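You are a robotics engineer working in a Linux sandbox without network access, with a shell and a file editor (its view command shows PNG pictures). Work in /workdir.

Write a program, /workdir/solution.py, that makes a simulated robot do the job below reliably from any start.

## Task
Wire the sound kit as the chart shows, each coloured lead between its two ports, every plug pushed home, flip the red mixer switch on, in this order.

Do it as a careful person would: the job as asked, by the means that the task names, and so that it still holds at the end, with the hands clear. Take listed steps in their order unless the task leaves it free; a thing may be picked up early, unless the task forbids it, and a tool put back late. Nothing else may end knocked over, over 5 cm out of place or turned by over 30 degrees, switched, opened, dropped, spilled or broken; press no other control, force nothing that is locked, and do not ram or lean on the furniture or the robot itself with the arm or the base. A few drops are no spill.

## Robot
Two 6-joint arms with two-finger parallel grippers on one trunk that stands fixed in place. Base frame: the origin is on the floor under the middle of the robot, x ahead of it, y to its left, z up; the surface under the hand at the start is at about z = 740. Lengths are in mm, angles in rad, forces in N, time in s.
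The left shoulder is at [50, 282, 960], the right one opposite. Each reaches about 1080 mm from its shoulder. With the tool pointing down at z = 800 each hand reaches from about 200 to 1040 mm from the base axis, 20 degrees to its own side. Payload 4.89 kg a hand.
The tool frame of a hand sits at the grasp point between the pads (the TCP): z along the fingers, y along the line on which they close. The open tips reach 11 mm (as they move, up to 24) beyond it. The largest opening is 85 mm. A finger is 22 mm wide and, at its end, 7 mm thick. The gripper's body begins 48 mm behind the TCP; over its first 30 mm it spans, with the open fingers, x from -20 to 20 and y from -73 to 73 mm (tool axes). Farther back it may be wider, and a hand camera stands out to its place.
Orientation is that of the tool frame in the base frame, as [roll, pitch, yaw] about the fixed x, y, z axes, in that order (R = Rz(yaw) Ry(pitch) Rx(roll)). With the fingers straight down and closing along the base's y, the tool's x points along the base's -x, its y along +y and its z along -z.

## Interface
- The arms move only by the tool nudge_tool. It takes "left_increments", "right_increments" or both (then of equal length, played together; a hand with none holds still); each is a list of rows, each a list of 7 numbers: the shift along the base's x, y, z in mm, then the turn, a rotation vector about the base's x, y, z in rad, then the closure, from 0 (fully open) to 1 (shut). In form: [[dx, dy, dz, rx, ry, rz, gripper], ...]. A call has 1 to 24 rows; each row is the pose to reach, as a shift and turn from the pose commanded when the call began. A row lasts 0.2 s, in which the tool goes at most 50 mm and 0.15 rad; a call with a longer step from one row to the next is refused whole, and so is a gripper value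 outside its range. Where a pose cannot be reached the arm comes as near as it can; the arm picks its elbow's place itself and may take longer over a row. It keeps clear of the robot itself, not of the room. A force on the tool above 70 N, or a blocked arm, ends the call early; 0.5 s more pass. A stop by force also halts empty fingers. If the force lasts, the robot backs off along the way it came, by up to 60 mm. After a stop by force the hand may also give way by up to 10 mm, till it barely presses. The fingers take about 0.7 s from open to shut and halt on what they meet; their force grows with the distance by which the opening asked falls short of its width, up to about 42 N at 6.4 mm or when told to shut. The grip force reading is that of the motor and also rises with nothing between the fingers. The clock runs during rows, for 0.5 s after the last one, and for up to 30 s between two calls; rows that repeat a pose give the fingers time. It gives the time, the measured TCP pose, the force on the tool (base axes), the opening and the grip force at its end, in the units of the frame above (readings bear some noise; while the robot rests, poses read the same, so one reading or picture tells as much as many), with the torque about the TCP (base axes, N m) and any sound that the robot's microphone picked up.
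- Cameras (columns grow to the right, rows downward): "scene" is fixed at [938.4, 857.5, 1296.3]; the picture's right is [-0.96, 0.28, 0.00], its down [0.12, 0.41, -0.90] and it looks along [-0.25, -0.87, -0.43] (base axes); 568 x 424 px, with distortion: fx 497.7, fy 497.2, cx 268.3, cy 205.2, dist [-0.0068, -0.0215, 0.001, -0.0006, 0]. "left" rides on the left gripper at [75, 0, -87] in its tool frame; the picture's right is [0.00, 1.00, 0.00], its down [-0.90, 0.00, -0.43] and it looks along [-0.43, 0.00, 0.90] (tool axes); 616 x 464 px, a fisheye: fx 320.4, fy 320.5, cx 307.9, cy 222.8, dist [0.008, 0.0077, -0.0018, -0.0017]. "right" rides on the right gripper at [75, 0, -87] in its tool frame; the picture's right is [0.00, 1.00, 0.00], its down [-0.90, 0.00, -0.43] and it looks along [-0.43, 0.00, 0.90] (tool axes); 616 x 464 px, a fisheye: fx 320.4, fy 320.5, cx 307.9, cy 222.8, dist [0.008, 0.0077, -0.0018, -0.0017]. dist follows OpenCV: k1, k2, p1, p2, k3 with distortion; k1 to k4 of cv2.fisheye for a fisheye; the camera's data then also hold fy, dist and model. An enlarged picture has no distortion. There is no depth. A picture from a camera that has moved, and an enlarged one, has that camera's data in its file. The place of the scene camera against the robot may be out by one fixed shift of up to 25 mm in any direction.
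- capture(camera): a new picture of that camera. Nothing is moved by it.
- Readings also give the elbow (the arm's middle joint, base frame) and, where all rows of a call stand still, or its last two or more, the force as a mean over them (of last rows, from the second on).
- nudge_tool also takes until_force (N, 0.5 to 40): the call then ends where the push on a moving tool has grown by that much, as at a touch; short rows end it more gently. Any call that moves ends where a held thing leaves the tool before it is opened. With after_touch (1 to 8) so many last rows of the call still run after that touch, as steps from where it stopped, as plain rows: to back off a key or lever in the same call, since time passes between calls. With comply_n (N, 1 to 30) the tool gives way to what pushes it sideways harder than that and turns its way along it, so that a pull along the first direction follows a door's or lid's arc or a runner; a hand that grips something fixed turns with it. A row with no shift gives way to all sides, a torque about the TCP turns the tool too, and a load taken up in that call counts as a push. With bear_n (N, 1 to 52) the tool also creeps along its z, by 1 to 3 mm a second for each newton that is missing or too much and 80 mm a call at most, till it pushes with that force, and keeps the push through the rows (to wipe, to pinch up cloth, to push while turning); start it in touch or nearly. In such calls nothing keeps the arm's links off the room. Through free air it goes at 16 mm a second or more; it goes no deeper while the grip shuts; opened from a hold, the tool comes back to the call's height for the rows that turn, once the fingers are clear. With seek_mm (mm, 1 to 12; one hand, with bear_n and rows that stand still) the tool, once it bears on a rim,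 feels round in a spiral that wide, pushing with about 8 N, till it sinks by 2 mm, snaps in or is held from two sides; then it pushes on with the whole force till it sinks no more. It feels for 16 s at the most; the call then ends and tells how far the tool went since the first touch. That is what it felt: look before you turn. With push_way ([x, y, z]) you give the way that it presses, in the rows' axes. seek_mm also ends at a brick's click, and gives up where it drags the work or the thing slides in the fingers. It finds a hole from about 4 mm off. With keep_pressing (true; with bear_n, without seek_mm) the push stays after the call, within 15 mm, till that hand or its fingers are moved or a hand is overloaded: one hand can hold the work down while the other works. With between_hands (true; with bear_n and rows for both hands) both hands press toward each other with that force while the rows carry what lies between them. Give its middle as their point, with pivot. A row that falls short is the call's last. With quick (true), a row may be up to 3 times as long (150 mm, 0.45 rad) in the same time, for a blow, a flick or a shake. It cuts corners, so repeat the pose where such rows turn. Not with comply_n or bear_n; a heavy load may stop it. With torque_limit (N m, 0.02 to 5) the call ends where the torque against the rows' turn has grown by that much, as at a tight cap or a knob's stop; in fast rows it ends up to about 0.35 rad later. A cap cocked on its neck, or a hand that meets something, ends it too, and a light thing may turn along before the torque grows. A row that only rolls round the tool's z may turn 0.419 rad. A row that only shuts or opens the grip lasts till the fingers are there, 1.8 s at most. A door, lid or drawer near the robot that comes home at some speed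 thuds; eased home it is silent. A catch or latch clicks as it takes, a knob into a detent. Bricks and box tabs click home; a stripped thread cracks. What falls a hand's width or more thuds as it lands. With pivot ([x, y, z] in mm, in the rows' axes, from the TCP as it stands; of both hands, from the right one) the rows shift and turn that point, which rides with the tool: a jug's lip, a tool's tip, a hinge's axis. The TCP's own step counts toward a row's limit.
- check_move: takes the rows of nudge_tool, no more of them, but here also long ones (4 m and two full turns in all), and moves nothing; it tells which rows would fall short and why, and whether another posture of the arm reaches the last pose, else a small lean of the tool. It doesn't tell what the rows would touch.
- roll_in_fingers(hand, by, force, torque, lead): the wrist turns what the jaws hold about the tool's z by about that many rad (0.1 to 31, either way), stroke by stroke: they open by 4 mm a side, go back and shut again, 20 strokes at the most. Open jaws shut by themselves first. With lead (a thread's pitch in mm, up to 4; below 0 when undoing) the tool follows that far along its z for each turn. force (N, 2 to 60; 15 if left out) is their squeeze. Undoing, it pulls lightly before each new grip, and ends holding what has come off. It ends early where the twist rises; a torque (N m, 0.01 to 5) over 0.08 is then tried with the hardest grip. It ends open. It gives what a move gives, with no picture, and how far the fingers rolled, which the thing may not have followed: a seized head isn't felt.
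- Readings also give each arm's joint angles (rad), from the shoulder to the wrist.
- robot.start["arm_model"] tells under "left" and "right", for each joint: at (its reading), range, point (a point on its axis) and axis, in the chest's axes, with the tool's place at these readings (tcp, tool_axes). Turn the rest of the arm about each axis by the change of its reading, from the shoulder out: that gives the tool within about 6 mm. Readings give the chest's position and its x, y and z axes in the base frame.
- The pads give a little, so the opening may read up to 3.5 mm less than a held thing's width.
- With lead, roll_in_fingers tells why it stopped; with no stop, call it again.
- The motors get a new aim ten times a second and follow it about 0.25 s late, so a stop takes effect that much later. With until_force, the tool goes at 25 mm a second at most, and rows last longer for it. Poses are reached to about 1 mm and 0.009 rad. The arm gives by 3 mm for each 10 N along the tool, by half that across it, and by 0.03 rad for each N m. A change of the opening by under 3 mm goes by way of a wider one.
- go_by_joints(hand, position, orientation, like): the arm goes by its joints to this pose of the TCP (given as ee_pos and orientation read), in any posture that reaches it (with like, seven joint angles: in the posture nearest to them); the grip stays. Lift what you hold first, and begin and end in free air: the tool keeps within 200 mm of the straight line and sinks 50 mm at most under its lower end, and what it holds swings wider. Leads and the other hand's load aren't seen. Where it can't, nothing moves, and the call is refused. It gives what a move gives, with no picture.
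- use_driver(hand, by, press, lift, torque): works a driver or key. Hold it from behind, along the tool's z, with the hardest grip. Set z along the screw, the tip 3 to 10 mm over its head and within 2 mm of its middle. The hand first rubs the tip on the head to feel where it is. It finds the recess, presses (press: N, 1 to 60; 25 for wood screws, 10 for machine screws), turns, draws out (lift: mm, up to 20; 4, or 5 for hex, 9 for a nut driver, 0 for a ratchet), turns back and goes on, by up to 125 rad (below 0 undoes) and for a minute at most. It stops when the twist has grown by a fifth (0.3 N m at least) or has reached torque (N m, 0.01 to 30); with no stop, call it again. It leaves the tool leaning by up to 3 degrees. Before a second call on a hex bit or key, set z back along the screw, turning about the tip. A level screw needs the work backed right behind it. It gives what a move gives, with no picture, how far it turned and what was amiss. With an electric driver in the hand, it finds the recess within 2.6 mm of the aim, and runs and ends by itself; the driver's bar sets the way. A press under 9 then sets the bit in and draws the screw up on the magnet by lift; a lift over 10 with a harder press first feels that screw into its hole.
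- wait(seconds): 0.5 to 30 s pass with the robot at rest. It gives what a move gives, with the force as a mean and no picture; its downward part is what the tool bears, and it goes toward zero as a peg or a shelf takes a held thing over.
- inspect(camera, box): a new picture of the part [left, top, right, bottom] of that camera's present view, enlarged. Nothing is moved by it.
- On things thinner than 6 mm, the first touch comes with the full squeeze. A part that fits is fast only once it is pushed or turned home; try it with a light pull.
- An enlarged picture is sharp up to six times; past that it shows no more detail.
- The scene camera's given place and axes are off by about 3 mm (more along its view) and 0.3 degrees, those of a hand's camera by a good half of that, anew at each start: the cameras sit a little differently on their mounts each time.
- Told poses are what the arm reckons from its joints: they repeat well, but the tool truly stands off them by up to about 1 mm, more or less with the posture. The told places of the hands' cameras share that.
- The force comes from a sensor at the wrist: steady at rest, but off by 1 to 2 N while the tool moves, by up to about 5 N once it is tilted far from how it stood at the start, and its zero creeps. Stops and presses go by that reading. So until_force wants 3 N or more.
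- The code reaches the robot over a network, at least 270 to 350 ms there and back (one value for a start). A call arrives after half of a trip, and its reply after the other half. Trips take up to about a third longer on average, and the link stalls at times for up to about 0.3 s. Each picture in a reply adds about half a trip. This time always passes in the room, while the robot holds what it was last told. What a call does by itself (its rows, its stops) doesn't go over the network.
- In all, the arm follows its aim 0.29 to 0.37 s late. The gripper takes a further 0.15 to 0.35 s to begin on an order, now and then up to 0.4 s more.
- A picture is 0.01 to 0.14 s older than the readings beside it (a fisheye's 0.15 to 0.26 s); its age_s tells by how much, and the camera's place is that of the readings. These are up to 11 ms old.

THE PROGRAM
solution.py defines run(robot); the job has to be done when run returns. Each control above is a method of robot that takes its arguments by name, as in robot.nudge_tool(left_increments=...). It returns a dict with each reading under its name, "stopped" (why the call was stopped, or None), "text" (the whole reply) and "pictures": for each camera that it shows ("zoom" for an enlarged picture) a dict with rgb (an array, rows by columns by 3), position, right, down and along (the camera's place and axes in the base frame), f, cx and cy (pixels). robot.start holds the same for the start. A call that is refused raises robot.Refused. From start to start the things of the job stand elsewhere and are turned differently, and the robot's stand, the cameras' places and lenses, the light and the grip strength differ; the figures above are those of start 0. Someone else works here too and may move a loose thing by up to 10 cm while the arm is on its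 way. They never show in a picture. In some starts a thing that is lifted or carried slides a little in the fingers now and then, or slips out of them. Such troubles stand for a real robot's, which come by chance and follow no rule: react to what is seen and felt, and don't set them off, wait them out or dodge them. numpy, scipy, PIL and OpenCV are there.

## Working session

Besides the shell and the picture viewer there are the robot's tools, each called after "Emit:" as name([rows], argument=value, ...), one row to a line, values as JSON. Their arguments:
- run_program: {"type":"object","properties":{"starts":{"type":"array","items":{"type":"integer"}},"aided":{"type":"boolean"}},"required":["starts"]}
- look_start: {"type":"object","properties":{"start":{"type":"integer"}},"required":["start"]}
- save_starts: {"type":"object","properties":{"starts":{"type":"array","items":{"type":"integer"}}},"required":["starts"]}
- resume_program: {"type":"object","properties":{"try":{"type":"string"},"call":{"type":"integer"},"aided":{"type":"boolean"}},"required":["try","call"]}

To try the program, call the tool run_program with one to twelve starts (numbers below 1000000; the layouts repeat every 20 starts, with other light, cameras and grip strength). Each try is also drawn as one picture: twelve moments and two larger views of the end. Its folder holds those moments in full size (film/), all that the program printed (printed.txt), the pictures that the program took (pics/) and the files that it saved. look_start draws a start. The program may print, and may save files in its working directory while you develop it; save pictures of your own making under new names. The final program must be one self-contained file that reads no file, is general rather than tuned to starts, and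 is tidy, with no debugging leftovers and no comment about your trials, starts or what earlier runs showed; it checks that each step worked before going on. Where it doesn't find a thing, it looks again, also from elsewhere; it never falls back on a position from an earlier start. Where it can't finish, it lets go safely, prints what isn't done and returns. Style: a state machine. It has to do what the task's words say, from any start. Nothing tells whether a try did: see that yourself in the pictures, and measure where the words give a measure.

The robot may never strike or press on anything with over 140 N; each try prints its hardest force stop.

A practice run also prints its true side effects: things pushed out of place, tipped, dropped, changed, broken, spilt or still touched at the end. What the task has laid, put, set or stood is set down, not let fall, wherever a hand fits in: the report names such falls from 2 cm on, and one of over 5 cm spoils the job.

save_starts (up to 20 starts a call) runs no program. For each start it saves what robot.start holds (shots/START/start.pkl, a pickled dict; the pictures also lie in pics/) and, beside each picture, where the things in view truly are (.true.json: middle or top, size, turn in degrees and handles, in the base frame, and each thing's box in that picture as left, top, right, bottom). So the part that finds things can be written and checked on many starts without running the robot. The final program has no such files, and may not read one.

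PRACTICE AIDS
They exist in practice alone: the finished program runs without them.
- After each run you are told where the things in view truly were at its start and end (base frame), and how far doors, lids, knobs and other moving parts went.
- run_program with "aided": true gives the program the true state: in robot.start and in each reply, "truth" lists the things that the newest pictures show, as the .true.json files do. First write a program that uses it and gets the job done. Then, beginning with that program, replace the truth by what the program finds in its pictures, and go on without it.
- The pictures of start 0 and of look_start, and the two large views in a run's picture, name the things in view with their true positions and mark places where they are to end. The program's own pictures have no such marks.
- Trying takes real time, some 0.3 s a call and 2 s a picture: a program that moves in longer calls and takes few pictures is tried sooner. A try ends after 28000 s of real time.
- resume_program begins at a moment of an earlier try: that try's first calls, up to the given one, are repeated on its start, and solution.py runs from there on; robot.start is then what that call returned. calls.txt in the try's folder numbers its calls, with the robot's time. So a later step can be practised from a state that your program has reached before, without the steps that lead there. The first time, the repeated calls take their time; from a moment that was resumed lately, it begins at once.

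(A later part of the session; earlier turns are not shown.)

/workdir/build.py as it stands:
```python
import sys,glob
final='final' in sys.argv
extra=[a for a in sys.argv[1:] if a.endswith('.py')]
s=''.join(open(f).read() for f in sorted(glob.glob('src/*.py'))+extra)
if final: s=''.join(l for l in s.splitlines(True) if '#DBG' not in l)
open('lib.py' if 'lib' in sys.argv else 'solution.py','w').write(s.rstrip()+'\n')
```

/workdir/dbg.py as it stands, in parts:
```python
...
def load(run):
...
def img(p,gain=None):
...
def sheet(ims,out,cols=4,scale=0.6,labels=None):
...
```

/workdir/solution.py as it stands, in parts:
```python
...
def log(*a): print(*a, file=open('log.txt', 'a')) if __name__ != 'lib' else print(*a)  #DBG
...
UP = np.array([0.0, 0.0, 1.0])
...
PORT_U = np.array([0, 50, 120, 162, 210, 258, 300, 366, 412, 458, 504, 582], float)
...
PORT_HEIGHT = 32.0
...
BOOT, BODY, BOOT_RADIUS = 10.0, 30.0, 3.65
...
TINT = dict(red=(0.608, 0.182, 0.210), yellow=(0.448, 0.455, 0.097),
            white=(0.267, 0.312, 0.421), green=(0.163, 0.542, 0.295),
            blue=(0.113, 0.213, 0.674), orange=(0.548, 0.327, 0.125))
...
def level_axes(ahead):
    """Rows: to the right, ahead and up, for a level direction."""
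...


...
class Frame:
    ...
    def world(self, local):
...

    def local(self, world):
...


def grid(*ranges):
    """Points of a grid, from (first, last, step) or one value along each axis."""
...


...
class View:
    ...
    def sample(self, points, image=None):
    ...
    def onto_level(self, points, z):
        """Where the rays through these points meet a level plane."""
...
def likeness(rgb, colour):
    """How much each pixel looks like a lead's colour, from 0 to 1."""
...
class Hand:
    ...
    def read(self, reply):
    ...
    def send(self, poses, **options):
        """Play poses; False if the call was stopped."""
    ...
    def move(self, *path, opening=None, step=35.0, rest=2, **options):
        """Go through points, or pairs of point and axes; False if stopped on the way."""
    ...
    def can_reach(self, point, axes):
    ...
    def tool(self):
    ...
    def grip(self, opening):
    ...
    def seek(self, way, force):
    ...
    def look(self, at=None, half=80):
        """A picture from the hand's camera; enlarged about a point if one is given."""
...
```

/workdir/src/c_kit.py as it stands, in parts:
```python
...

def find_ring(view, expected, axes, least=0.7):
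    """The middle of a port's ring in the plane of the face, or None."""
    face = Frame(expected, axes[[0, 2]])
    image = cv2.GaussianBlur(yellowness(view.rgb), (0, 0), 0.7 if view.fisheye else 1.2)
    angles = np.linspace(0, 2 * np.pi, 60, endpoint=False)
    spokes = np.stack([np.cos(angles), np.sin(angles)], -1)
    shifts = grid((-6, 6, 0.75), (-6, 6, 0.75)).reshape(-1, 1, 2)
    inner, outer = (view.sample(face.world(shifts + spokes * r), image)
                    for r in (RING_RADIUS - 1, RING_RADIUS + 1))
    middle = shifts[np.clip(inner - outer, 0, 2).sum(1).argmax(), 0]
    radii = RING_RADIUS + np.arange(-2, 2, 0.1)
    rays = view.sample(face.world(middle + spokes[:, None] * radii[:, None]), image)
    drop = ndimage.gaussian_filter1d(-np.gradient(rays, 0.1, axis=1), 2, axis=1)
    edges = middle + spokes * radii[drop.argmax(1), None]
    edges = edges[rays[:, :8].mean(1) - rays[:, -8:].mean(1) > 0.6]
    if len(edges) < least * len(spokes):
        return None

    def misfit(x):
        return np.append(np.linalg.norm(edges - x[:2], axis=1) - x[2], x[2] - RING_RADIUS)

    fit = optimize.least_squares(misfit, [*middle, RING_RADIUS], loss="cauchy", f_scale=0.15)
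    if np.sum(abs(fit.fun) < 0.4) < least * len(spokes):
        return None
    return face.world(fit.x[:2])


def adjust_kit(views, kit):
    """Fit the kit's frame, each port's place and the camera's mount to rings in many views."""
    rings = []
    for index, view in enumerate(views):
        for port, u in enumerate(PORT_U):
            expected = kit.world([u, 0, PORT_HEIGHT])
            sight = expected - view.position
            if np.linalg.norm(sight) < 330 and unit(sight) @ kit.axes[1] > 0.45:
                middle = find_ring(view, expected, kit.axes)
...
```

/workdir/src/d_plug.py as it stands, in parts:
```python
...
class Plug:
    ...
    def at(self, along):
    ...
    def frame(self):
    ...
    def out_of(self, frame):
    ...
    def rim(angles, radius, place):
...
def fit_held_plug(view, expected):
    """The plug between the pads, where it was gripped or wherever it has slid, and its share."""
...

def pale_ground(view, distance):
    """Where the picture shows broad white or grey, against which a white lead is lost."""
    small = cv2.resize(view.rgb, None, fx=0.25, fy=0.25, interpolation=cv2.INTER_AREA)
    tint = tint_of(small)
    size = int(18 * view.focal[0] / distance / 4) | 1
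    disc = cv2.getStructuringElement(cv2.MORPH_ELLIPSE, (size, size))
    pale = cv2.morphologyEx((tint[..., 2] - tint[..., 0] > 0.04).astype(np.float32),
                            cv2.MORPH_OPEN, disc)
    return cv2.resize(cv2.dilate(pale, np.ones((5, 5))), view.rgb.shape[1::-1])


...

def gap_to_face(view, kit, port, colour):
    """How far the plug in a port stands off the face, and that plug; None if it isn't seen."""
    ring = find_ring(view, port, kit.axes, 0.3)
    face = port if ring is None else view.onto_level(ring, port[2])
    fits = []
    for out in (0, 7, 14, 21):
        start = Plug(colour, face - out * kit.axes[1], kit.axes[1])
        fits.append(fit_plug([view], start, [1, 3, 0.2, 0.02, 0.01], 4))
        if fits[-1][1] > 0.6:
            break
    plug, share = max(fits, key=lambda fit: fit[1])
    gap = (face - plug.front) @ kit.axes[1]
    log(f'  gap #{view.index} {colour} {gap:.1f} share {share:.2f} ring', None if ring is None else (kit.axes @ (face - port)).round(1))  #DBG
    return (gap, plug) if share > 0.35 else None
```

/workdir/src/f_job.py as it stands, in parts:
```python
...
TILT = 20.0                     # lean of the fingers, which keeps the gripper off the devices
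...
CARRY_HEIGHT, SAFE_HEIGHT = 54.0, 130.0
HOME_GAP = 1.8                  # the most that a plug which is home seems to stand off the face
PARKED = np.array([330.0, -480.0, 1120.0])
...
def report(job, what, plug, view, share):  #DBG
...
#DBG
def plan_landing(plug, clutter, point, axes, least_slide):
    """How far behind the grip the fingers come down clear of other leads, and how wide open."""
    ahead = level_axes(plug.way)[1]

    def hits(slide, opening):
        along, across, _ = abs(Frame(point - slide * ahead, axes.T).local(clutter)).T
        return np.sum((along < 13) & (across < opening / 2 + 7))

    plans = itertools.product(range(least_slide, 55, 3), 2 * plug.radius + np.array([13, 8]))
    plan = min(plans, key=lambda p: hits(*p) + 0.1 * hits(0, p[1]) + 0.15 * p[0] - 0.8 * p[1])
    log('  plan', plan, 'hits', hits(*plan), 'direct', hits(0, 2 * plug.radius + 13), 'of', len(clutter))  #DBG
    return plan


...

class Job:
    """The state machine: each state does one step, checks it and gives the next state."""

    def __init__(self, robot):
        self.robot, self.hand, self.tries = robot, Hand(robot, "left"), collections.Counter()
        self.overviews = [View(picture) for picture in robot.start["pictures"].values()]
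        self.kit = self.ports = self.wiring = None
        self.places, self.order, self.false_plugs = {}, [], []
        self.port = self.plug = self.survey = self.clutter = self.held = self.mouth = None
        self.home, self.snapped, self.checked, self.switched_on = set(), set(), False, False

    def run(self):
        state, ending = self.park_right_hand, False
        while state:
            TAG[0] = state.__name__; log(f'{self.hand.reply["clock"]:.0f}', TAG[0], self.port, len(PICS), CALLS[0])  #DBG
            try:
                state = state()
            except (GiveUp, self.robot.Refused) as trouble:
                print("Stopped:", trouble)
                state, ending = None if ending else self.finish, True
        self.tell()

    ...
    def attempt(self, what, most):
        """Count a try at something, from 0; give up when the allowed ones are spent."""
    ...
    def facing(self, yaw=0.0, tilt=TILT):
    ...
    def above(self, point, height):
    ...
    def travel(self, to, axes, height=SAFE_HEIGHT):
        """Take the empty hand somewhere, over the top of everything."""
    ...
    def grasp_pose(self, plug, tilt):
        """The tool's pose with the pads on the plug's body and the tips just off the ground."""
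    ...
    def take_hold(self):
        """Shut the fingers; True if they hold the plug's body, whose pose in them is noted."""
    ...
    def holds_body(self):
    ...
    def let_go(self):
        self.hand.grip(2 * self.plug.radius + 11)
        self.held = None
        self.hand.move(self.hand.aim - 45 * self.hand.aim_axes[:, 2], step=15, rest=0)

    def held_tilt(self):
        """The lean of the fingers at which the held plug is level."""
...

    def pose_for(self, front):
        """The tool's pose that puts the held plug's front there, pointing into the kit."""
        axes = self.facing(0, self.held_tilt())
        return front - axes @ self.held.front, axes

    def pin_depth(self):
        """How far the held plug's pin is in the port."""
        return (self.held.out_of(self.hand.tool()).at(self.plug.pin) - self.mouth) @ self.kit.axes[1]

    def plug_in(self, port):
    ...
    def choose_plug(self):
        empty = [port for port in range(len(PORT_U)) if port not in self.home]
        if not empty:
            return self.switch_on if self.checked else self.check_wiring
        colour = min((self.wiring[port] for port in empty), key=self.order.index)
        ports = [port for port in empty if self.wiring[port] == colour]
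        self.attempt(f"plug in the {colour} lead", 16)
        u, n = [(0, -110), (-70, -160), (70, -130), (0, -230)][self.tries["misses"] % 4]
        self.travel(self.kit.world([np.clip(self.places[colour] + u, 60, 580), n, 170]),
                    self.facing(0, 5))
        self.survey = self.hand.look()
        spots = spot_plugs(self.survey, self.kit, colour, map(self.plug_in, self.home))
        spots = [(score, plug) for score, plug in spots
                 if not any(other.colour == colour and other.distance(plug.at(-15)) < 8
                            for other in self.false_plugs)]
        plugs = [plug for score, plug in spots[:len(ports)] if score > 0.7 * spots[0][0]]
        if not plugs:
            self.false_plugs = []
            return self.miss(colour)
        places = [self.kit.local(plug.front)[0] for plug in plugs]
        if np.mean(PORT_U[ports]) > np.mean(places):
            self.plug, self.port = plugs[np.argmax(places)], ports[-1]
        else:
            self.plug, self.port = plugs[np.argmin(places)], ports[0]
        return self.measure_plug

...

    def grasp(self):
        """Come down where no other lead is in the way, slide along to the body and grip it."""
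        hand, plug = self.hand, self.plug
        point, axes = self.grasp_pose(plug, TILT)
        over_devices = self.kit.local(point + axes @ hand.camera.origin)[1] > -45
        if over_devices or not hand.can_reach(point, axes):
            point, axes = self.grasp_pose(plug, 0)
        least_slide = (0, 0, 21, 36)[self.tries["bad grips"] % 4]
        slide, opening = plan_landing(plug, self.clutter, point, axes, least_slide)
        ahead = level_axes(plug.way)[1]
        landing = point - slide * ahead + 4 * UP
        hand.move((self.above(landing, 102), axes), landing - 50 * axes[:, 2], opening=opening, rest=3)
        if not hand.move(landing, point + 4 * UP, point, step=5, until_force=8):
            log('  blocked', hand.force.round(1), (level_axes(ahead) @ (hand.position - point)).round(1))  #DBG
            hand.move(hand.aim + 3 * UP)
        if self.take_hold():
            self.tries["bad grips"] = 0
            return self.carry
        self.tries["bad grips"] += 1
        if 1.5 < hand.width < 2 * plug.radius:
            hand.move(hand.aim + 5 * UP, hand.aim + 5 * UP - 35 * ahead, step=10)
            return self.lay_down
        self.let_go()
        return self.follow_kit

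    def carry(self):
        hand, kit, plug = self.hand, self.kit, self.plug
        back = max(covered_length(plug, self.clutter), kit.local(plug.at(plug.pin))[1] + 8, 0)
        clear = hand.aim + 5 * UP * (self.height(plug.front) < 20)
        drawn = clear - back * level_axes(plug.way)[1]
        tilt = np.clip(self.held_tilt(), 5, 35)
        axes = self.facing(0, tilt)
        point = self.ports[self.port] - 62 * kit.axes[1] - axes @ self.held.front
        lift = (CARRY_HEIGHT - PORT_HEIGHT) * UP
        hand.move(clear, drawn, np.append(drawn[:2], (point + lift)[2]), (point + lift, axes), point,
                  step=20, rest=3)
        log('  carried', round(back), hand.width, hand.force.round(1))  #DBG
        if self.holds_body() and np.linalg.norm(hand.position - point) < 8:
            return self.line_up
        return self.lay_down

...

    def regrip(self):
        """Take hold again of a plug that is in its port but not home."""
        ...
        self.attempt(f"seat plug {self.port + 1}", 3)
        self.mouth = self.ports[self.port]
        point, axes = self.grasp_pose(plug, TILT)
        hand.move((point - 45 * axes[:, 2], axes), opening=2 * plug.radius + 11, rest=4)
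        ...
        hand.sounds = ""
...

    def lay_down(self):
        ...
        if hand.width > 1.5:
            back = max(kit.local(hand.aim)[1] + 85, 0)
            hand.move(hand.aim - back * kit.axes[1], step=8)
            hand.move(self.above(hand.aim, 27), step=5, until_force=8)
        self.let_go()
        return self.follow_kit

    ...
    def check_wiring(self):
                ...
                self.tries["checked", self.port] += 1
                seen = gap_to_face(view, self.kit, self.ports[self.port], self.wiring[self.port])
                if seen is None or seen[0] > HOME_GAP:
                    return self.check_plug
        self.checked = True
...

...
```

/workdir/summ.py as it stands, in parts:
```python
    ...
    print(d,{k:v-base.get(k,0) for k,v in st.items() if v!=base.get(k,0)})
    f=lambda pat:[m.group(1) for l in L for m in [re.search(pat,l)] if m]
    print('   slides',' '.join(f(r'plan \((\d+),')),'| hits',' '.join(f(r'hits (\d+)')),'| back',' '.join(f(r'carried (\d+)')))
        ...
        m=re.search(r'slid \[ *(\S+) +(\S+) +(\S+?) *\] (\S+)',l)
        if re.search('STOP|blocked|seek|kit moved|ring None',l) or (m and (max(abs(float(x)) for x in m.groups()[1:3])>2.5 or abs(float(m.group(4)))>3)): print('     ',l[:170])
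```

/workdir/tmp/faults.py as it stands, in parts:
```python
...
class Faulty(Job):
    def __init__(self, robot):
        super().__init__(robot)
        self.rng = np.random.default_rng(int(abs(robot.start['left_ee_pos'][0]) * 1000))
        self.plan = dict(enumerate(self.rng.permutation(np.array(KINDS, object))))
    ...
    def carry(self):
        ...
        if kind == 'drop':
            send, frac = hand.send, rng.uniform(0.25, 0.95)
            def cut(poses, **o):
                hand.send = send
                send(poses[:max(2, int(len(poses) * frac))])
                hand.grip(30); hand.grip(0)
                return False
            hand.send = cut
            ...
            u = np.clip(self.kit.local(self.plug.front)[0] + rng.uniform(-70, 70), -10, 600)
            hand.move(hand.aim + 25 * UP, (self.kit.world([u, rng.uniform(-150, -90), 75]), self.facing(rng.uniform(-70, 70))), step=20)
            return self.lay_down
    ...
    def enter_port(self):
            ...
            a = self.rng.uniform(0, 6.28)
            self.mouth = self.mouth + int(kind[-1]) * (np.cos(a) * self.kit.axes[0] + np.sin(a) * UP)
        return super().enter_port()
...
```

```bash
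cd /workdir && python3 - <<'E'
def sub(path, pairs):
    s=open(path).read()
    for a,b in pairs:
        assert s.count(a)==1,(path,a,s.count(a))
        s=s.replace(a,b)
    open(path,'w').write(s)
sub('src/c_kit.py',[
('def find_ring(view, expected, axes, least=0.7):\n    """The middle of a port\'s ring in the plane of the face, or None."""',
 'def find_ring(view, expected, axes, least=0.7, reach=6):\n    """The middle of a port\'s ring in the plane of the face; None if too little of it shows."""'),
('grid((-6, 6, 0.75), (-6, 6, 0.75))','grid((-reach, reach, 0.75), (-reach, reach, 0.75))'),
('def adjust_kit(','''def locate_port(view, kit, expected, least):
    """Where a port is now, or None. A device may slide, but it keeps its height."""
    for reach in (6, 18):
        ring = find_ring(view, expected, kit.axes, least, reach)
        if ring is not None:
            return view.onto_level(ring, expected[2])
    return None


def adjust_kit('''),
])
sub('src/d_plug.py',[
('''    ring = find_ring(view, port, kit.axes, 0.3)
    face = port if ring is None else view.onto_level(ring, port[2])
''','''    ring = locate_port(view, kit, port, 0.35)
    face = port if ring is None else ring
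'''),
('def pale_ground(','''def lead_caught(view, plug):
    """Whether another lead lies on the held plug, between the pads."""
    rgb = view.sample(plug.frame().world(grid((-5, 5, 0.5), (-27, -10, 0.5), plug.radius)))
    own = likeness(rgb, plug.colour)
    log('  caught', view.index, max(np.mean(likeness(rgb, colour) - own > 0.5) for colour in TINT).round(2))  #DBG
    return any(np.mean(likeness(rgb, colour) - own > 0.5) > 0.12 for colour in TINT)


def pale_ground('''),
('def gap_to_face(','''def crowding(clutter, point, axes, opening):
    """How much clutter the open fingers meet on their way down to a pose."""
    along, across, _ = abs(Frame(point, axes.T).local(clutter)).T
    return np.sum((along < 13) & (across < opening / 2 + 7))


def plan_landing(plug, clutter, point, axes, least_slide):
    """How far behind the grip the fingers come down clear of other leads, and how wide open."""
    ahead = level_axes(plug.way)[1]

    def cost(plan):
        slide, opening = plan
        return (crowding(clutter, point - slide * ahead, axes, opening)
                + 0.1 * crowding(clutter, point, axes, opening) + 0.15 * slide - 0.8 * opening)

    openings = 2 * plug.radius + 13, 2 * plug.radius + 8
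    return min(itertools.product(range(least_slide, 55, 3), openings), key=cost)


def covered_length(plug, clutter):
    """How far a plug has to be drawn back to come out from under other leads."""
    across, along, _ = plug.frame().local(clutter).T
    over = along[(abs(across) < plug.radius + 2) & (along > -BODY - BOOT) & (along < plug.pin)]
    return min(plug.pin + 6 - np.percentile(over, 10), 70) if len(over) > 12 else 0.0


def gap_to_face('''),
])
s=open('src/f_job.py').read()
a=s.index('def plan_landing('); b=s.index('class Job:')
s=s[:a]+s[b:]
a=s.index('    def grasp(self):'); b=s.index('    def regrip(self):')
s=s[:a]+'''    def grasp(self):
        """Come down where no other lead is in the way, slide along to the body and grip it."""
        hand, plug = self.hand, self.plug
        point, axes = self.grasp_pose(plug, TILT)
        over_devices = self.kit.local(point + axes @ hand.camera.origin)[1] > -45
        if over_devices or not hand.can_reach(point, axes):
            point, axes = self.grasp_pose(plug, 0)
        least_slide = (0, 0, 21, 36)[self.tries["bad grips"] % 4]
        slide, opening = plan_landing(plug, self.clutter, point, axes, least_slide)
        landing = point - slide * level_axes(plug.way)[1] + 4 * UP
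        log(f'  plan ({slide}, {opening}) hits', crowding(self.clutter, landing - 4 * UP, axes, opening), 'direct', crowding(self.clutter, point, axes, opening))  #DBG
        hand.move((self.above(landing, 102), axes), landing - 50 * axes[:, 2], opening=opening)
        if not hand.move(landing, point + 4 * UP, point, step=5, until_force=8):
            log('  blocked', hand.force.round(1), (level_axes(plug.way) @ (hand.position - point)).round(1))  #DBG
            hand.move(hand.aim + 3 * UP)
        good = self.take_hold()
        if good and (slide or crowding(self.clutter, point, axes, opening)):
            good = not lead_caught(*self.look_at_grip())
        self.tries["bad grips"] = 0 if good else self.tries["bad grips"] + 1
        if good:
            return self.carry
        return self.pull_aside if hand.width > 1.5 else self.lay_down

    def pull_aside(self):
        """Move a plug that is not cleanly held a little, to where there is more room."""
        hand, (right, ahead, _) = self.hand, level_axes(self.plug.way)
        point, axes = self.grasp_pose(self.plug, TILT)
        shifts = [30 * (np.sin(angle) * right - np.cos(angle) * ahead)
                  for angle in np.radians([0, 45, -45, 90, -90])]
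        shift = min(shifts, key=lambda shift: crowding(self.clutter, point + shift, axes, 27)
                    + 2 * shift @ self.kit.axes[1])
        log('  aside', (level_axes(self.plug.way) @ shift).round())  #DBG
        hand.move(hand.aim + 5 * UP, hand.aim + 5 * UP + shift, step=5, until_force=MOST_PULL)
        return self.lay_down

    def carry(self):
        """Draw the plug out from under other leads and take it before its port."""
        hand, kit, plug = self.hand, self.kit, self.plug
        back = max(covered_length(plug, self.clutter), kit.local(plug.at(plug.pin))[1] + 8, 0)
        clear = hand.aim + 5 * UP * (self.height(plug.front) < 20)
        drawn = clear - back * level_axes(plug.way)[1]
        axes = self.facing(0, np.clip(self.held_tilt(), *HELD_TILTS))
        point = self.ports[self.port] - 62 * kit.axes[1] - axes @ self.held.front
        over = point + (CARRY_HEIGHT - PORT_HEIGHT) * UP
        lifted = np.append(drawn[:2], over[2])
        arrived = hand.move(clear, drawn, lifted, (over, axes), point, step=20, rest=3,
                            until_force=MOST_PULL)
        log('  carried', round(back), hand.width, hand.force.round(1), arrived or 'STOP ' + hand.reply['stopped'])  #DBG
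        if arrived and self.holds_body():
            return self.line_up
        if hand.width > 1.5:
            self.tries["snags", plug.colour] += 1
            hand.move(hand.aim + np.clip(lifted - hand.aim, -20, 20), step=10)
        return self.lay_down

    def line_up(self):
        """See how the plug sits in the fingers and where the port is."""
        kit, doubts = self.kit, self.attempt(f"line up at port {self.port + 1}", 9)
        view, expected = self.look_at_grip()
        plug, share = fit_held_plug(view, expected)
        report(self, 'held', plug, view, share)  #DBG
        log('  slid', (expected.frame().local(plug.at(-20)) + [0, 20, 0]).round(1), round(np.degrees(np.arcsin(plug.into(view.tool).way[2])) - self.held_tilt(), 1))  #DBG
        self.held = plug.into(view.tool)
        port = locate_port(view, kit, self.ports[self.port], 0.5)
        log('  ring', None if port is None else (kit.axes @ (port - self.ports[self.port])).round(1))  #DBG
        if port is not None:
            self.ports[self.port] = port
        room = (self.ports[self.port] - self.port_pose()[0]) @ kit.axes[1]
        sits_well = HELD_TILTS[0] < self.held_tilt() < HELD_TILTS[1] and 21 < room < 36
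        sure = share > 0.75 and port is not None
        if sits_well and (sure or doubts % 3 == 2) and not (doubts < 4 and lead_caught(view, plug)):
            return self.enter_port
        return self.lay_down

    def enter_port(self):
        """Bring the pin into the port, feeling for it if it meets the rim."""
        hand, into, pin = self.hand, self.kit.axes[1], self.plug.pin
        point, axes = self.port_pose()
        hand.move((point - (pin + 6) * into, axes), step=5, until_force=7)
        hand.sounds = ""
        free = hand.move(point - (pin - 9) * into, step=1.0, until_force=7, rest=0)
        log('  entry', free, round(self.pin_depth(), 1), (self.kit.axes @ (hand.position - point)).round(1), (self.kit.axes @ hand.force).round(1))  #DBG
        if not free and self.holds_body():
            hand.seek(into, 15)
            log('  seek', round(self.pin_depth(), 1), (self.kit.axes @ (hand.position - point)).round(1), (self.kit.axes @ hand.force).round(1), hand.reply['stopped'])  #DBG
        return self.push_home if self.pin_depth() > 5 or not self.holds_body() else self.lay_down

    def push_home(self):
        """Push till the plug has snapped in and bears on the face."""
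        hand, into = self.hand, self.kit.axes[1]
        if self.holds_body():
            hand.move(hand.aim + into * max(self.plug.pin - self.pin_depth() + 3, 0), step=3,
                      until_force=20)
        for _ in range(8):
            push = -hand.force @ into
            log('  push', round(self.pin_depth() - self.plug.pin, 1), (self.kit.axes @ hand.force).round(1), hand.sounds)  #DBG
            if push > (9 if "snap" in hand.sounds else 22) or not self.holds_body():
                break
            hand.move(hand.aim + 1.5 * into, rest=1)
        if "snap" in hand.sounds:
            self.snapped.add(self.port)
        elif self.holds_body() and self.port not in self.snapped:
            return self.lay_down
        hand.move(hand.aim + into * ((hand.position - hand.aim) @ into + 1), rest=1)
        self.let_go()
        return self.check_plug

    def check_plug(self):
        """Look whether the plug stands against the face; where it is hidden, its snap counts."""
        kit, port, colour = self.kit, self.ports[self.port], self.wiring[self.port]
        self.home.add(self.port)
        for side, height in [(0, 95), (25, 110)]:
            self.travel(self.above(port + [side, -38, 0] @ kit.axes, height), self.facing(), 95)
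            view = self.hand.look(port - 15 * kit.axes[1], 70)
            gap, self.plug = gap_to_face(view, kit, port, colour)
            if self.plug and gap < HOME_GAP + self.tries[f"seat plug {self.port + 1}"]:
                return self.choose_plug
        if not self.plug and self.port in self.snapped and locate_port(view, kit, port, 0.85) is None:
            return self.choose_plug
        self.home.discard(self.port)
        if not self.plug or gap > 5:
            self.snapped.discard(self.port)
        self.places[colour] = PORT_U[self.port]
        return self.regrip if self.plug else self.follow_kit

'''+s[b:]
open('src/f_job.py','w').write(s)
sub('src/f_job.py',[
('''    def pose_for(self, front):
        """The tool's pose that puts the held plug's front there, pointing into the kit."""
        axes = self.facing(0, self.held_tilt())
        return front - axes @ self.held.front, axes
''','''    def look_at_grip(self):
        """A picture of the held plug, and where that should be."""
        view = self.hand.look(self.held.out_of(self.hand.tool()).front, 85)
        return view, self.held.out_of(view.tool)

    def port_pose(self):
        """The tool's pose at which the held plug is home in its port."""
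        axes = self.facing(0, self.held_tilt())
        return self.ports[self.port] - axes @ self.held.front, axes
'''),
('''        return (self.held.out_of(self.hand.tool()).at(self.plug.pin) - self.mouth) @ self.kit.axes[1]
''','''        tip = self.held.out_of(self.hand.tool()).at(self.plug.pin)
        return (tip - self.ports[self.port]) @ self.kit.axes[1]
'''),
("self.held = self.mouth = None","self.held = None"),
("        self.mouth = self.ports[self.port]\n",""),
("HOME_GAP = 1.8 ","HELD_TILTS = 5.0, 35.0          # leans of the fingers with which a plug can go in\nMOST_PULL = 10.0                # N on a lead; much more would drag the kit along\nHOME_GAP = 1.8 "),
('''            back = max(kit.local(hand.aim)[1] + 85, 0)
            hand.move(hand.aim - back * kit.axes[1], step=8)
            hand.move(self.above(hand.aim, 27), step=5, until_force=8)
''','''            back = kit.local(hand.aim)[1] + 85
            if back > 0 and not hand.move(hand.aim - back * kit.axes[1], step=5, until_force=18):
                if self.pin_depth() > 0:
                    self.let_go()
                    return self.check_plug
            hand.move(self.above(hand.aim, 27), step=5, until_force=8)
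'''),
('''                seen = gap_to_face(view, self.kit, self.ports[self.port], self.wiring[self.port])
                if seen is None or seen[0] > HOME_GAP:
''','''                gap, plug = gap_to_face(view, self.kit, self.ports[self.port], self.wiring[self.port])
                if not plug or gap > HOME_GAP:
'''),
('''        if np.mean(PORT_U[ports]) > np.mean(places):
''','''        # The plug on the side of the ports leads; if that snagged, the other one does.
        if (np.mean(PORT_U[ports]) > np.mean(places)) != self.tries["snags", colour] % 2:
'''),
("except (GiveUp, self.robot.Refused) as trouble:","except (GiveUp, self.robot.Refused) as trouble:"),
])
sub('src/d_plug.py',[("    return (gap, plug) if share > 0.35 else None","    return gap, (plug if share > 0.35 else None)"),
('''"""How far the plug in a port stands off the face, and that plug; None if it isn't seen."""''','''"""How far the plug in a port stands off the face, and that plug (None if it isn't seen)."""''')])
sub('tmp/faults.py',[("self.mouth = self.mouth +","self.ports[self.port] = self.ports[self.port] +"),
("self.facing(rng.uniform(-70, 70))), step=20)","self.facing(rng.uniform(-70, 70))), step=20, until_force=4)")])
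E
grep -n "ports\[self.port\] = " tmp/faults.py; python3 - <<'E'
s=open('/workdir/tmp/faults.py').read()
s=s.replace('''            self.ports[self.port] = self.ports[self.port] + int(kind[-1]) * (np.cos(a) * self.kit.axes[0] + np.sin(a) * UP)
''','''            self.held.front = self.held.front + int(kind[-1]) * (np.cos(a) * self.kit.axes[0] + np.sin(a) * UP) @ self.hand.axes
''')
s=s.replace('''            send, frac = hand.send, rng.uniform(0.25, 0.95)
            def cut(poses, **o):
                hand.send = send
                send(poses[:max(2, int(len(poses) * frac))])
''','''            send, frac = hand.send, rng.uniform(0.25, 0.95)
            def cut(poses, **o):
                hand.send = send
                send(poses[:max(2, int(len(poses) * frac))], **o)
                hand.reply['stopped'] = 'injected'
''').replace('''                hand.grip(30); hand.grip(0)
''','''                hand.grip(30); hand.grip(0); hand.reply['stopped'] = 'injected'
''').replace("* 1000))","* 1000) + SEED)").replace("KINDS =","SEED = 0\nKINDS =")
open('/workdir/tmp/faults.py','w').write(s)
E
python3 build.py tmp/faults.py && python3 -m pyflakes solution.py 2>&1 | head; python3 -c "import ast;ast.parse(open('/workdir/solution.py').read())"
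```

```text
37:            self.ports[self.port] = self.ports[self.port] + int(kind[-1]) * (np.cos(a) * self.kit.axes[0] + np.sin(a) * UP)
python3.13: No module named pyflakes
```

```bash
cd /workdir && python3 - <<'E'
s=open('src/f_job.py').read()
s=s.replace("hand.move(hand.aim + np.clip(lifted - hand.aim, -20, 20), step=10)","hand.move(hand.aim + np.clip(clear - hand.aim, -20, 20) * [1, 1, 0], step=10)")
s=s.replace('''        lifted = np.append(drawn[:2], over[2])
        arrived = hand.move(clear, drawn, lifted, (over, axes), point, step=20, rest=3,
                            until_force=MOST_PULL)''','''        arrived = hand.move(clear, drawn, np.append(drawn[:2], over[2]), (over, axes), point,
                            step=20, rest=3, until_force=MOST_PULL)''')
open('src/f_job.py','w').write(s)
E
python3 build.py tmp/faults.py
```

```text
(no output)
```

Emit:
run_program(starts=[7,8,14,9,18,2], aided=true)

```text
start 7: the program ran to its end; ended at 967 s after 423 calls; force stops 0; side effects: none; picture: runs/018_start7/film.png
truly, at the start (base frame, mm): red lead middle [644.0, 202.0, 752.0]; red plug middle [742.0, 137.0, 756.0], turned -136.0 degrees; red plug middle [704.0, 101.0, 756.0], turned -136.0 degrees; yellow lead middle [806.0, 356.0, 752.0]; yellow plug middle [903.0, 293.0, 756.0], turned -136.0 degrees; yellow plug middle [866.0, 257.0, 756.0], turned -136.0 degrees; blue lead middle [483.0, 46.0, 752.0]; blue plug middle [575.0, -12.0, 755.0], turned -136.0 degrees; blue plug middle [537.0, -48.0, 755.0], turned -136.0 degrees; white lead middle [725.0, 279.0, 752.0]; white plug middle [823.0, 215.0, 756.0], turned -136.0 degrees; white plug middle [785.0, 179.0, 756.0], turned -136.0 degrees; green lead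 middle [402.0, -32.0, 752.0]; green plug middle [500.0, -96.0, 756.0], turned -136.0 degrees; green plug middle [462.0, -132.0, 756.0], turned -136.0 degrees; orange lead middle [564.0, 124.0, 752.0]
truly, at the end (base frame, mm): red lead middle [822.0, 277.0, 767.0]; red plug middle [942.0, 238.0, 781.0], turned -136.0 degrees; red plug middle [855.0, 154.0, 781.0], turned -136.0 degrees; yellow lead middle [789.0, 246.0, 765.0]; yellow plug middle [905.0, 204.0, 781.0], turned -136.0 degrees; yellow plug middle [825.0, 125.0, 781.0], turned -136.0 degrees; blue lead middle [659.0, 116.0, 765.0]; blue plug middle [784.0, 98.0, 781.0], turned -136.0 degrees; blue plug middle [672.0, -11.0, 781.0], turned -136.0 degrees; white lead middle [630.0, 70.0, 764.0]; white plug middle [756.0, 59.0, 781.0], turned -136.0 degrees; white plug middle [644.0, -48.0, 781.0], turned -136.0 degrees; green lead middle [588.0, 46.0, 768.0]; green plug middle [725.0, 29.0, 781.0], turned -136.0 degrees; green plug middle [611.0, -80.0, 781.0], turned -136.0 degrees; orange lead middle [469.0, -62.0, 765.0]
All plugs are home and the mixer is on.

start 8: the program ran to its end; ended at 1057 s after 464 calls; force stops 0; side effects: none; picture: runs/018_start8/film.png
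truly, at the start (base frame, mm): red lead middle [648.0, 167.0, 752.0]; red plug middle [752.0, 113.0, 756.0], turned -130.0 degrees; red plug middle [718.0, 74.0, 756.0], turned -130.0 degrees; yellow lead middle [793.0, 338.0, 752.0]; yellow plug middle [897.0, 284.0, 756.0], turned -130.0 degrees; yellow plug middle [863.0, 245.0, 756.0], turned -130.0 degrees; blue lead middle [504.0, -4.0, 752.0]; blue plug middle [601.0, -52.0, 755.0], turned -130.0 degrees; blue plug middle [568.0, -92.0, 755.0], turned -130.0 degrees; white lead middle [721.0, 252.0, 752.0]; white plug middle [824.0, 199.0, 756.0], turned -130.0 degrees; white plug middle [791.0, 159.0, 756.0], turned -130.0 degrees; green lead middle [432.0, -90.0, 752.0]; green plug middle [535.0, -143.0, 756.0], turned -130.0 degrees; green plug middle [501.0, -183.0, 756.0], turned -130.0 degrees; orange lead middle [576.0, 82.0, 752.0]
truly, at the end (base frame, mm): red lead middle [816.0, 261.0, 766.0]; red plug middle [939.0, 234.0, 781.0], turned -130.0 degrees; red plug middle [862.0, 143.0, 781.0], turned -130.0 degrees; yellow lead middle [784.0, 223.0, 765.0]; yellow plug middle [907.0, 196.0, 781.0], turned -130.0 degrees; yellow plug middle [835.0, 111.0, 781.0], turned -130.0 degrees; blue lead middle [671.0, 84.0, 767.0]; blue plug middle [798.0, 78.0, 781.0], turned -130.0 degrees; blue plug middle [698.0, -40.0, 781.0], turned -131.0 degrees; white lead middle [644.0, 50.0, 763.0]; white plug middle [773.0, 37.0, 781.0], turned -130.0 degrees; white plug middle [674.0, -81.0, 781.0], turned -130.0 degrees; green lead middle [624.0, -23.0, 770.0]; green plug middle [643.0, -115.0, 781.0], turned -130.0 degrees; green plug middle [745.0, 5.0, 781.0], turned -129.0 degrees; orange lead middle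 [578.0, -93.0, 782.0]
All plugs are home and the mixer is on.

start 14: the program ran to its end; ended at 596 s after 308 calls; force stops 0; side effects: none; picture: runs/018_start14/film.png
truly, at the start (base frame, mm): red lead middle [701.0, 258.0, 752.0]; red plug middle [802.0, 200.0, 756.0], turned -132.0 degrees; red plug middle [767.0, 162.0, 756.0], turned -132.0 degrees; yellow lead middle [852.0, 423.0, 752.0]; yellow plug middle [953.0, 366.0, 756.0], turned -132.0 degrees; yellow plug middle [918.0, 327.0, 756.0], turned -132.0 degrees; blue lead middle [549.0, 93.0, 752.0]; blue plug middle [645.0, 40.0, 755.0], turned -132.0 degrees; blue plug middle [610.0, 2.0, 755.0], turned -132.0 degrees; white lead middle [776.0, 340.0, 752.0]; white plug middle [877.0, 283.0, 756.0], turned -132.0 degrees; white plug middle [842.0, 245.0, 756.0], turned -132.0 degrees; green lead middle [474.0, 9.0, 752.0]; green plug middle [575.0, -48.0, 756.0], turned -132.0 degrees; green plug middle [540.0, -86.0, 756.0], turned -132.0 degrees; orange lead middle [625.0, 175.0, 752.0]
truly, at the end (base frame, mm): red lead middle [701.0, 258.0, 752.0]; red plug middle [802.0, 200.0, 756.0], turned -132.0 degrees; red plug middle [767.0, 162.0, 756.0], turned -132.0 degrees; yellow lead middle [852.0, 423.0, 752.0]; yellow plug middle [953.0, 366.0, 756.0], turned -132.0 degrees; yellow plug middle [918.0, 327.0, 756.0], turned -132.0 degrees; blue lead middle [549.0, 93.0, 752.0]; blue plug middle [645.0, 40.0, 755.0], turned -132.0 degrees; blue plug middle [610.0, 2.0, 755.0], turned -133.0 degrees; white lead middle [776.0, 340.0, 752.0]; white plug middle [877.0, 283.0, 756.0], turned -132.0 degrees; white plug middle [842.0, 245.0, 756.0], turned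 -132.0 degrees; green lead middle [474.0, 9.0, 752.0]; green plug middle [574.0, -49.0, 756.0], turned -134.0 degrees; green plug middle [540.0, -86.0, 756.0], turned -132.0 degrees; orange lead middle [582.0, 99.0, 754.0]
Stopped: could not plug in the orange lead
Not done: no plug is home in ports [1, 2, 3, 4, 5, 6, 7, 8, 9, 10, 11, 12] (from the left).
Not done: the mixer is not switched on.

start 9: the program ran to its end; ended at 1095 s after 474 calls; force stops 0; side effects: none; picture: runs/018_start9/film.png
truly, at the start (base frame, mm): red lead middle [686.0, 209.0, 752.0]; red plug middle [781.0, 142.0, 756.0], turned -138.0 degrees; red plug middle [743.0, 107.0, 756.0], turned -138.0 degrees; yellow lead middle [852.0, 359.0, 752.0]; yellow plug middle [947.0, 293.0, 756.0], turned -138.0 degrees; yellow plug middle [909.0, 258.0, 756.0], turned -138.0 degrees; blue lead middle [520.0, 58.0, 752.0]; blue plug middle [610.0, -3.0, 755.0], turned -138.0 degrees; blue plug middle [572.0, -38.0, 755.0], turned -138.0 degrees; white lead middle [769.0, 284.0, 752.0]; white plug middle [864.0, 217.0, 756.0], turned -138.0 degrees; white plug middle [826.0, 183.0, 756.0], turned -138.0 degrees; green lead middle [437.0, -17.0, 752.0]; green plug middle [533.0, -84.0, 756.0], turned -138.0 degrees; green plug middle [494.0, -119.0, 756.0], turned -138.0 degrees; orange lead middle [603.0, 133.0, 752.0]
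truly, at the end (base frame, mm): red lead middle [875.0, 285.0, 766.0]; red plug middle [983.0, 237.0, 781.0], turned -138.0 degrees; red plug middle [894.0, 156.0, 781.0], turned -138.0 degrees; yellow lead middle [829.0, 247.0, 764.0]; yellow plug middle [947.0, 203.0, 781.0], turned -138.0 degrees; yellow plug middle [863.0, 128.0, 781.0], turned -138.0 degrees; blue lead middle [696.0, 123.0, 765.0]; blue plug middle [822.0, 101.0, 781.0], turned -137.0 degrees; blue plug middle [705.0, -2.0, 781.0], turned -138.0 degrees; white lead middle [676.0, 73.0, 785.0]; white plug middle [792.0, 63.0, 781.0], turned -138.0 degrees; white plug middle [676.0, -39.0, 781.0], turned -137.0 degrees; green lead middle [624.0, 57.0, 768.0]; green plug middle [761.0, 36.0, 781.0], turned -138.0 degrees; green plug middle [642.0, -70.0, 781.0], turned -137.0 degrees; orange lead middle [505.0, -44.0, 765.0]
All plugs are home and the mixer is on.

start 18: the program ran to its end; ended at 1029 s after 462 calls; force stops 0; side effects: none; picture: runs/018_start18/film.png
truly, at the start (base frame, mm): red lead middle [696.0, 150.0, 752.0]; red plug middle [786.0, 75.0, 756.0], turned -142.0 degrees; red plug middle [745.0, 44.0, 756.0], turned -142.0 degrees; yellow lead middle [873.0, 286.0, 752.0]; yellow plug middle [963.0, 212.0, 756.0], turned -142.0 degrees; yellow plug middle [922.0, 180.0, 756.0], turned -142.0 degrees; blue lead middle [518.0, 13.0, 752.0]; blue plug middle [603.0, -55.0, 755.0], turned -142.0 degrees; blue plug middle [562.0, -87.0, 755.0], turned -142.0 degrees; white lead middle [785.0, 218.0, 752.0]; white plug middle [874.0, 143.0, 756.0], turned -142.0 degrees; white plug middle [833.0, 112.0, 756.0], turned -142.0 degrees; green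 lead middle [430.0, -56.0, 752.0]; green plug middle [519.0, -130.0, 756.0], turned -142.0 degrees; green plug middle [478.0, -161.0, 756.0], turned -142.0 degrees; orange lead middle [607.0, 81.0, 752.0]
truly, at the end (base frame, mm): red lead middle [881.0, 205.0, 767.0]; red plug middle [994.0, 152.0, 781.0], turned -142.0 degrees; red plug middle [900.0, 79.0, 781.0], turned -142.0 degrees; yellow lead middle [844.0, 177.0, 765.0]; yellow plug middle [955.0, 122.0, 781.0], turned -142.0 degrees; yellow plug middle [866.0, 54.0, 781.0], turned -143.0 degrees; blue lead middle [700.0, 62.0, 766.0]; blue plug middle [823.0, 31.0, 781.0], turned -142.0 degrees; blue plug middle [699.0, -65.0, 781.0], turned -143.0 degrees; white lead middle [665.0, 34.0, 764.0]; white plug middle [790.0, -5.0, 781.0], turned -142.0 degrees; white plug middle [668.0, -99.0, 781.0], turned -143.0 degrees; green lead middle [621.0, 0.0, 767.0]; green plug middle [756.0, -30.0, 781.0], turned -142.0 degrees; green plug middle [631.0, -127.0, 781.0], turned -142.0 degrees; orange lead middle [493.0, -93.0, 764.0]
All plugs are home and the mixer is on.

start 2: the program ran to its end; ended at 1680 s after 779 calls; force stops 0; side effects: none; picture: runs/018_start2/film.png
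truly, at the start (base frame, mm): red lead middle [676.0, 145.0, 752.0]; red plug middle [770.0, 77.0, 756.0], turned -139.0 degrees; red plug middle [731.0, 43.0, 756.0], turned -139.0 degrees; yellow lead middle [845.0, 293.0, 752.0]; yellow plug middle [939.0, 224.0, 756.0], turned -139.0 degrees; yellow plug middle [900.0, 190.0, 756.0], turned -139.0 degrees; blue lead middle [507.0, -2.0, 752.0]; blue plug middle [596.0, -65.0, 755.0], turned -139.0 degrees; blue plug middle [557.0, -99.0, 755.0], turned -139.0 degrees; white lead middle [761.0, 219.0, 752.0]; white plug middle [855.0, 150.0, 756.0], turned -139.0 degrees; white plug middle [816.0, 116.0, 756.0], turned -139.0 degrees; green lead middle [423.0, -76.0, 752.0]; green plug middle [517.0, -144.0, 756.0], turned -139.0 degrees; green plug middle [478.0, -178.0, 756.0], turned -139.0 degrees; orange lead middle [592.0, 72.0, 752.0]
truly, at the end (base frame, mm): red lead middle [869.0, 216.0, 768.0]; red plug middle [975.0, 167.0, 781.0], turned -139.0 degrees; red plug middle [884.0, 87.0, 781.0], turned -138.0 degrees; yellow lead middle [820.0, 178.0, 765.0]; yellow plug middle [937.0, 133.0, 781.0], turned -139.0 degrees; yellow plug middle [853.0, 59.0, 781.0], turned -139.0 degrees; blue lead middle [685.0, 57.0, 764.0]; blue plug middle [811.0, 33.0, 781.0], turned -138.0 degrees; blue plug middle [692.0, -69.0, 781.0], turned -139.0 degrees; white lead middle [680.0, -22.0, 775.0]; white plug middle [780.0, -4.0, 781.0], turned -139.0 degrees; white plug middle [663.0, -106.0, 781.0], turned -139.0 degrees; green lead middle [618.0, -18.0, 763.0]; green plug middle [749.0, -32.0, 781.0], turned -139.0 degrees; green plug middle [629.0, -136.0, 781.0], turned -139.0 degrees; orange lead middle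 [488.0, -112.0, 764.0]
All plugs are home and the mixer is on.
```

```bash
cd /workdir; python3 build.py; sed -i "s/if re.search('STOP|blocked|seek|kit moved|ring None',l)/if re.search(r'STOP|blocked|kit moved (\\\\d\\\\d|[5-9])|ring None|aside',l)/; s/l\[:170\]/l[:130]/" summ.py; python3 summ.py 018
```

```text
runs/018_start14 {'choose_plug': 4, 'measure_plug': 4, 'grasp': 4, 'carry': -11, 'lay_down': 16, 'follow_kit': 16}
   slides 0 9 9 21 36 12 12 21 36 15 15 21 36 12 15 21 | hits 0 0 0 0 0 0 0 0 0 0 0 0 0 0 0 0 | back 0Traceback (most recent call last):
  File "/workdir/summ.py", line 10, in <module>
    print('   lying min',min(f(r'lying.*share (\S+)')),'held min',min(f(r'held.*share (\S+)')),'entry stops',len(f(r'entry (False)')),'gapmax',max(map(float,f(r'gap #\d+ \w+ (\S+)'))),'pushmax',max(-float(x) for x in f(r'push \S+ \[ *\S+ +(\S+)')),'LAG',len(f('(LAG)')))
                                                                  ~~~^^^^^^^^^^^^^^^^^^^^^^^^^
ValueError: min() iterable argument is empty
```

```bash
cd /workdir && sed -i "s/    f=lambda pat:\[m.group(1) for l in L for m in \[re.search(pat,l)\] if m\]/    f=lambda pat:[m.group(1) for l in L for m in [re.search(pat,l)] if m] or ['0']/" summ.py; sed -n "9,70p" runs/018_start14/log.txt | grep -v "spot\|follow_kit\|kit moved\|choose_plug\|measure_plug" | cut -c1-130; python3 - <<'E'
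from dbg import *
P=load('018_start14')
idx=[14,15,16,17,18,20,21,23]
sheet([np.ascontiguousarray(img(P[i],0.6)[::-1,::-1]) for i in idx],'tmp/m.png',4,0.62,[f"{i} {P[i]['state']}" for i in idx])
E
```

```text
  lying #12 orange [376.9 -63.5   5.8] yaw -0.2 pitch 0.5 share 0.96
49 grasp 11 13 26
  plan (0, 25.0) hits 0 direct 0
  grip 12.1 [-0.3  0.   0.7]
60 carry 11 13 29
  FAULT drop 11
  carried 0 0.0 [-0.4 -0.5  0.6] STOP injected
74 lay_down 11 13 32
  lying #17 orange [536.3 -59.5   6.1] yaw 29.5 pitch 0.6 share 0.93
95 grasp 11 18 44
  plan (9, 20.0) hits 0 direct 40
  blocked [-0.1 -0.3  1.7] [-0.5 -0.3  4. ]
  grip 0.0 [-1.3  1.6  7.4]
106 lay_down 11 18 48
  LAG [0.  0.5 3.5]
  lying #22 orange [536.8 -58.4   5.8] yaw 29.7 pitch 0.6 share 0.85
128 grasp 11 23 61
  plan (9, 20.0) hits 0 direct 44
  blocked [-0.1  0.1  0.5] [-0.4 -0.8  4. ]
  grip 0.0 [-1.1  1.3  7.6]
139 lay_down 11 23 65
  LAG [0.4 0.5 3.3]
  lying #27 orange [537.7 -58.1   6.1] yaw 30.1 pitch 0.6 share 0.92
162 grasp 11 28 78
  plan (21, 20.0) hits 0 direct 68
  blocked [0.2 0.  0.3] [-0.  -1.2  4.8]
  grip 0.0 [-1.6  1.2  5.5]
173 lay_down 11 28 82
  LAG [0.3 0.2 2.4]
```

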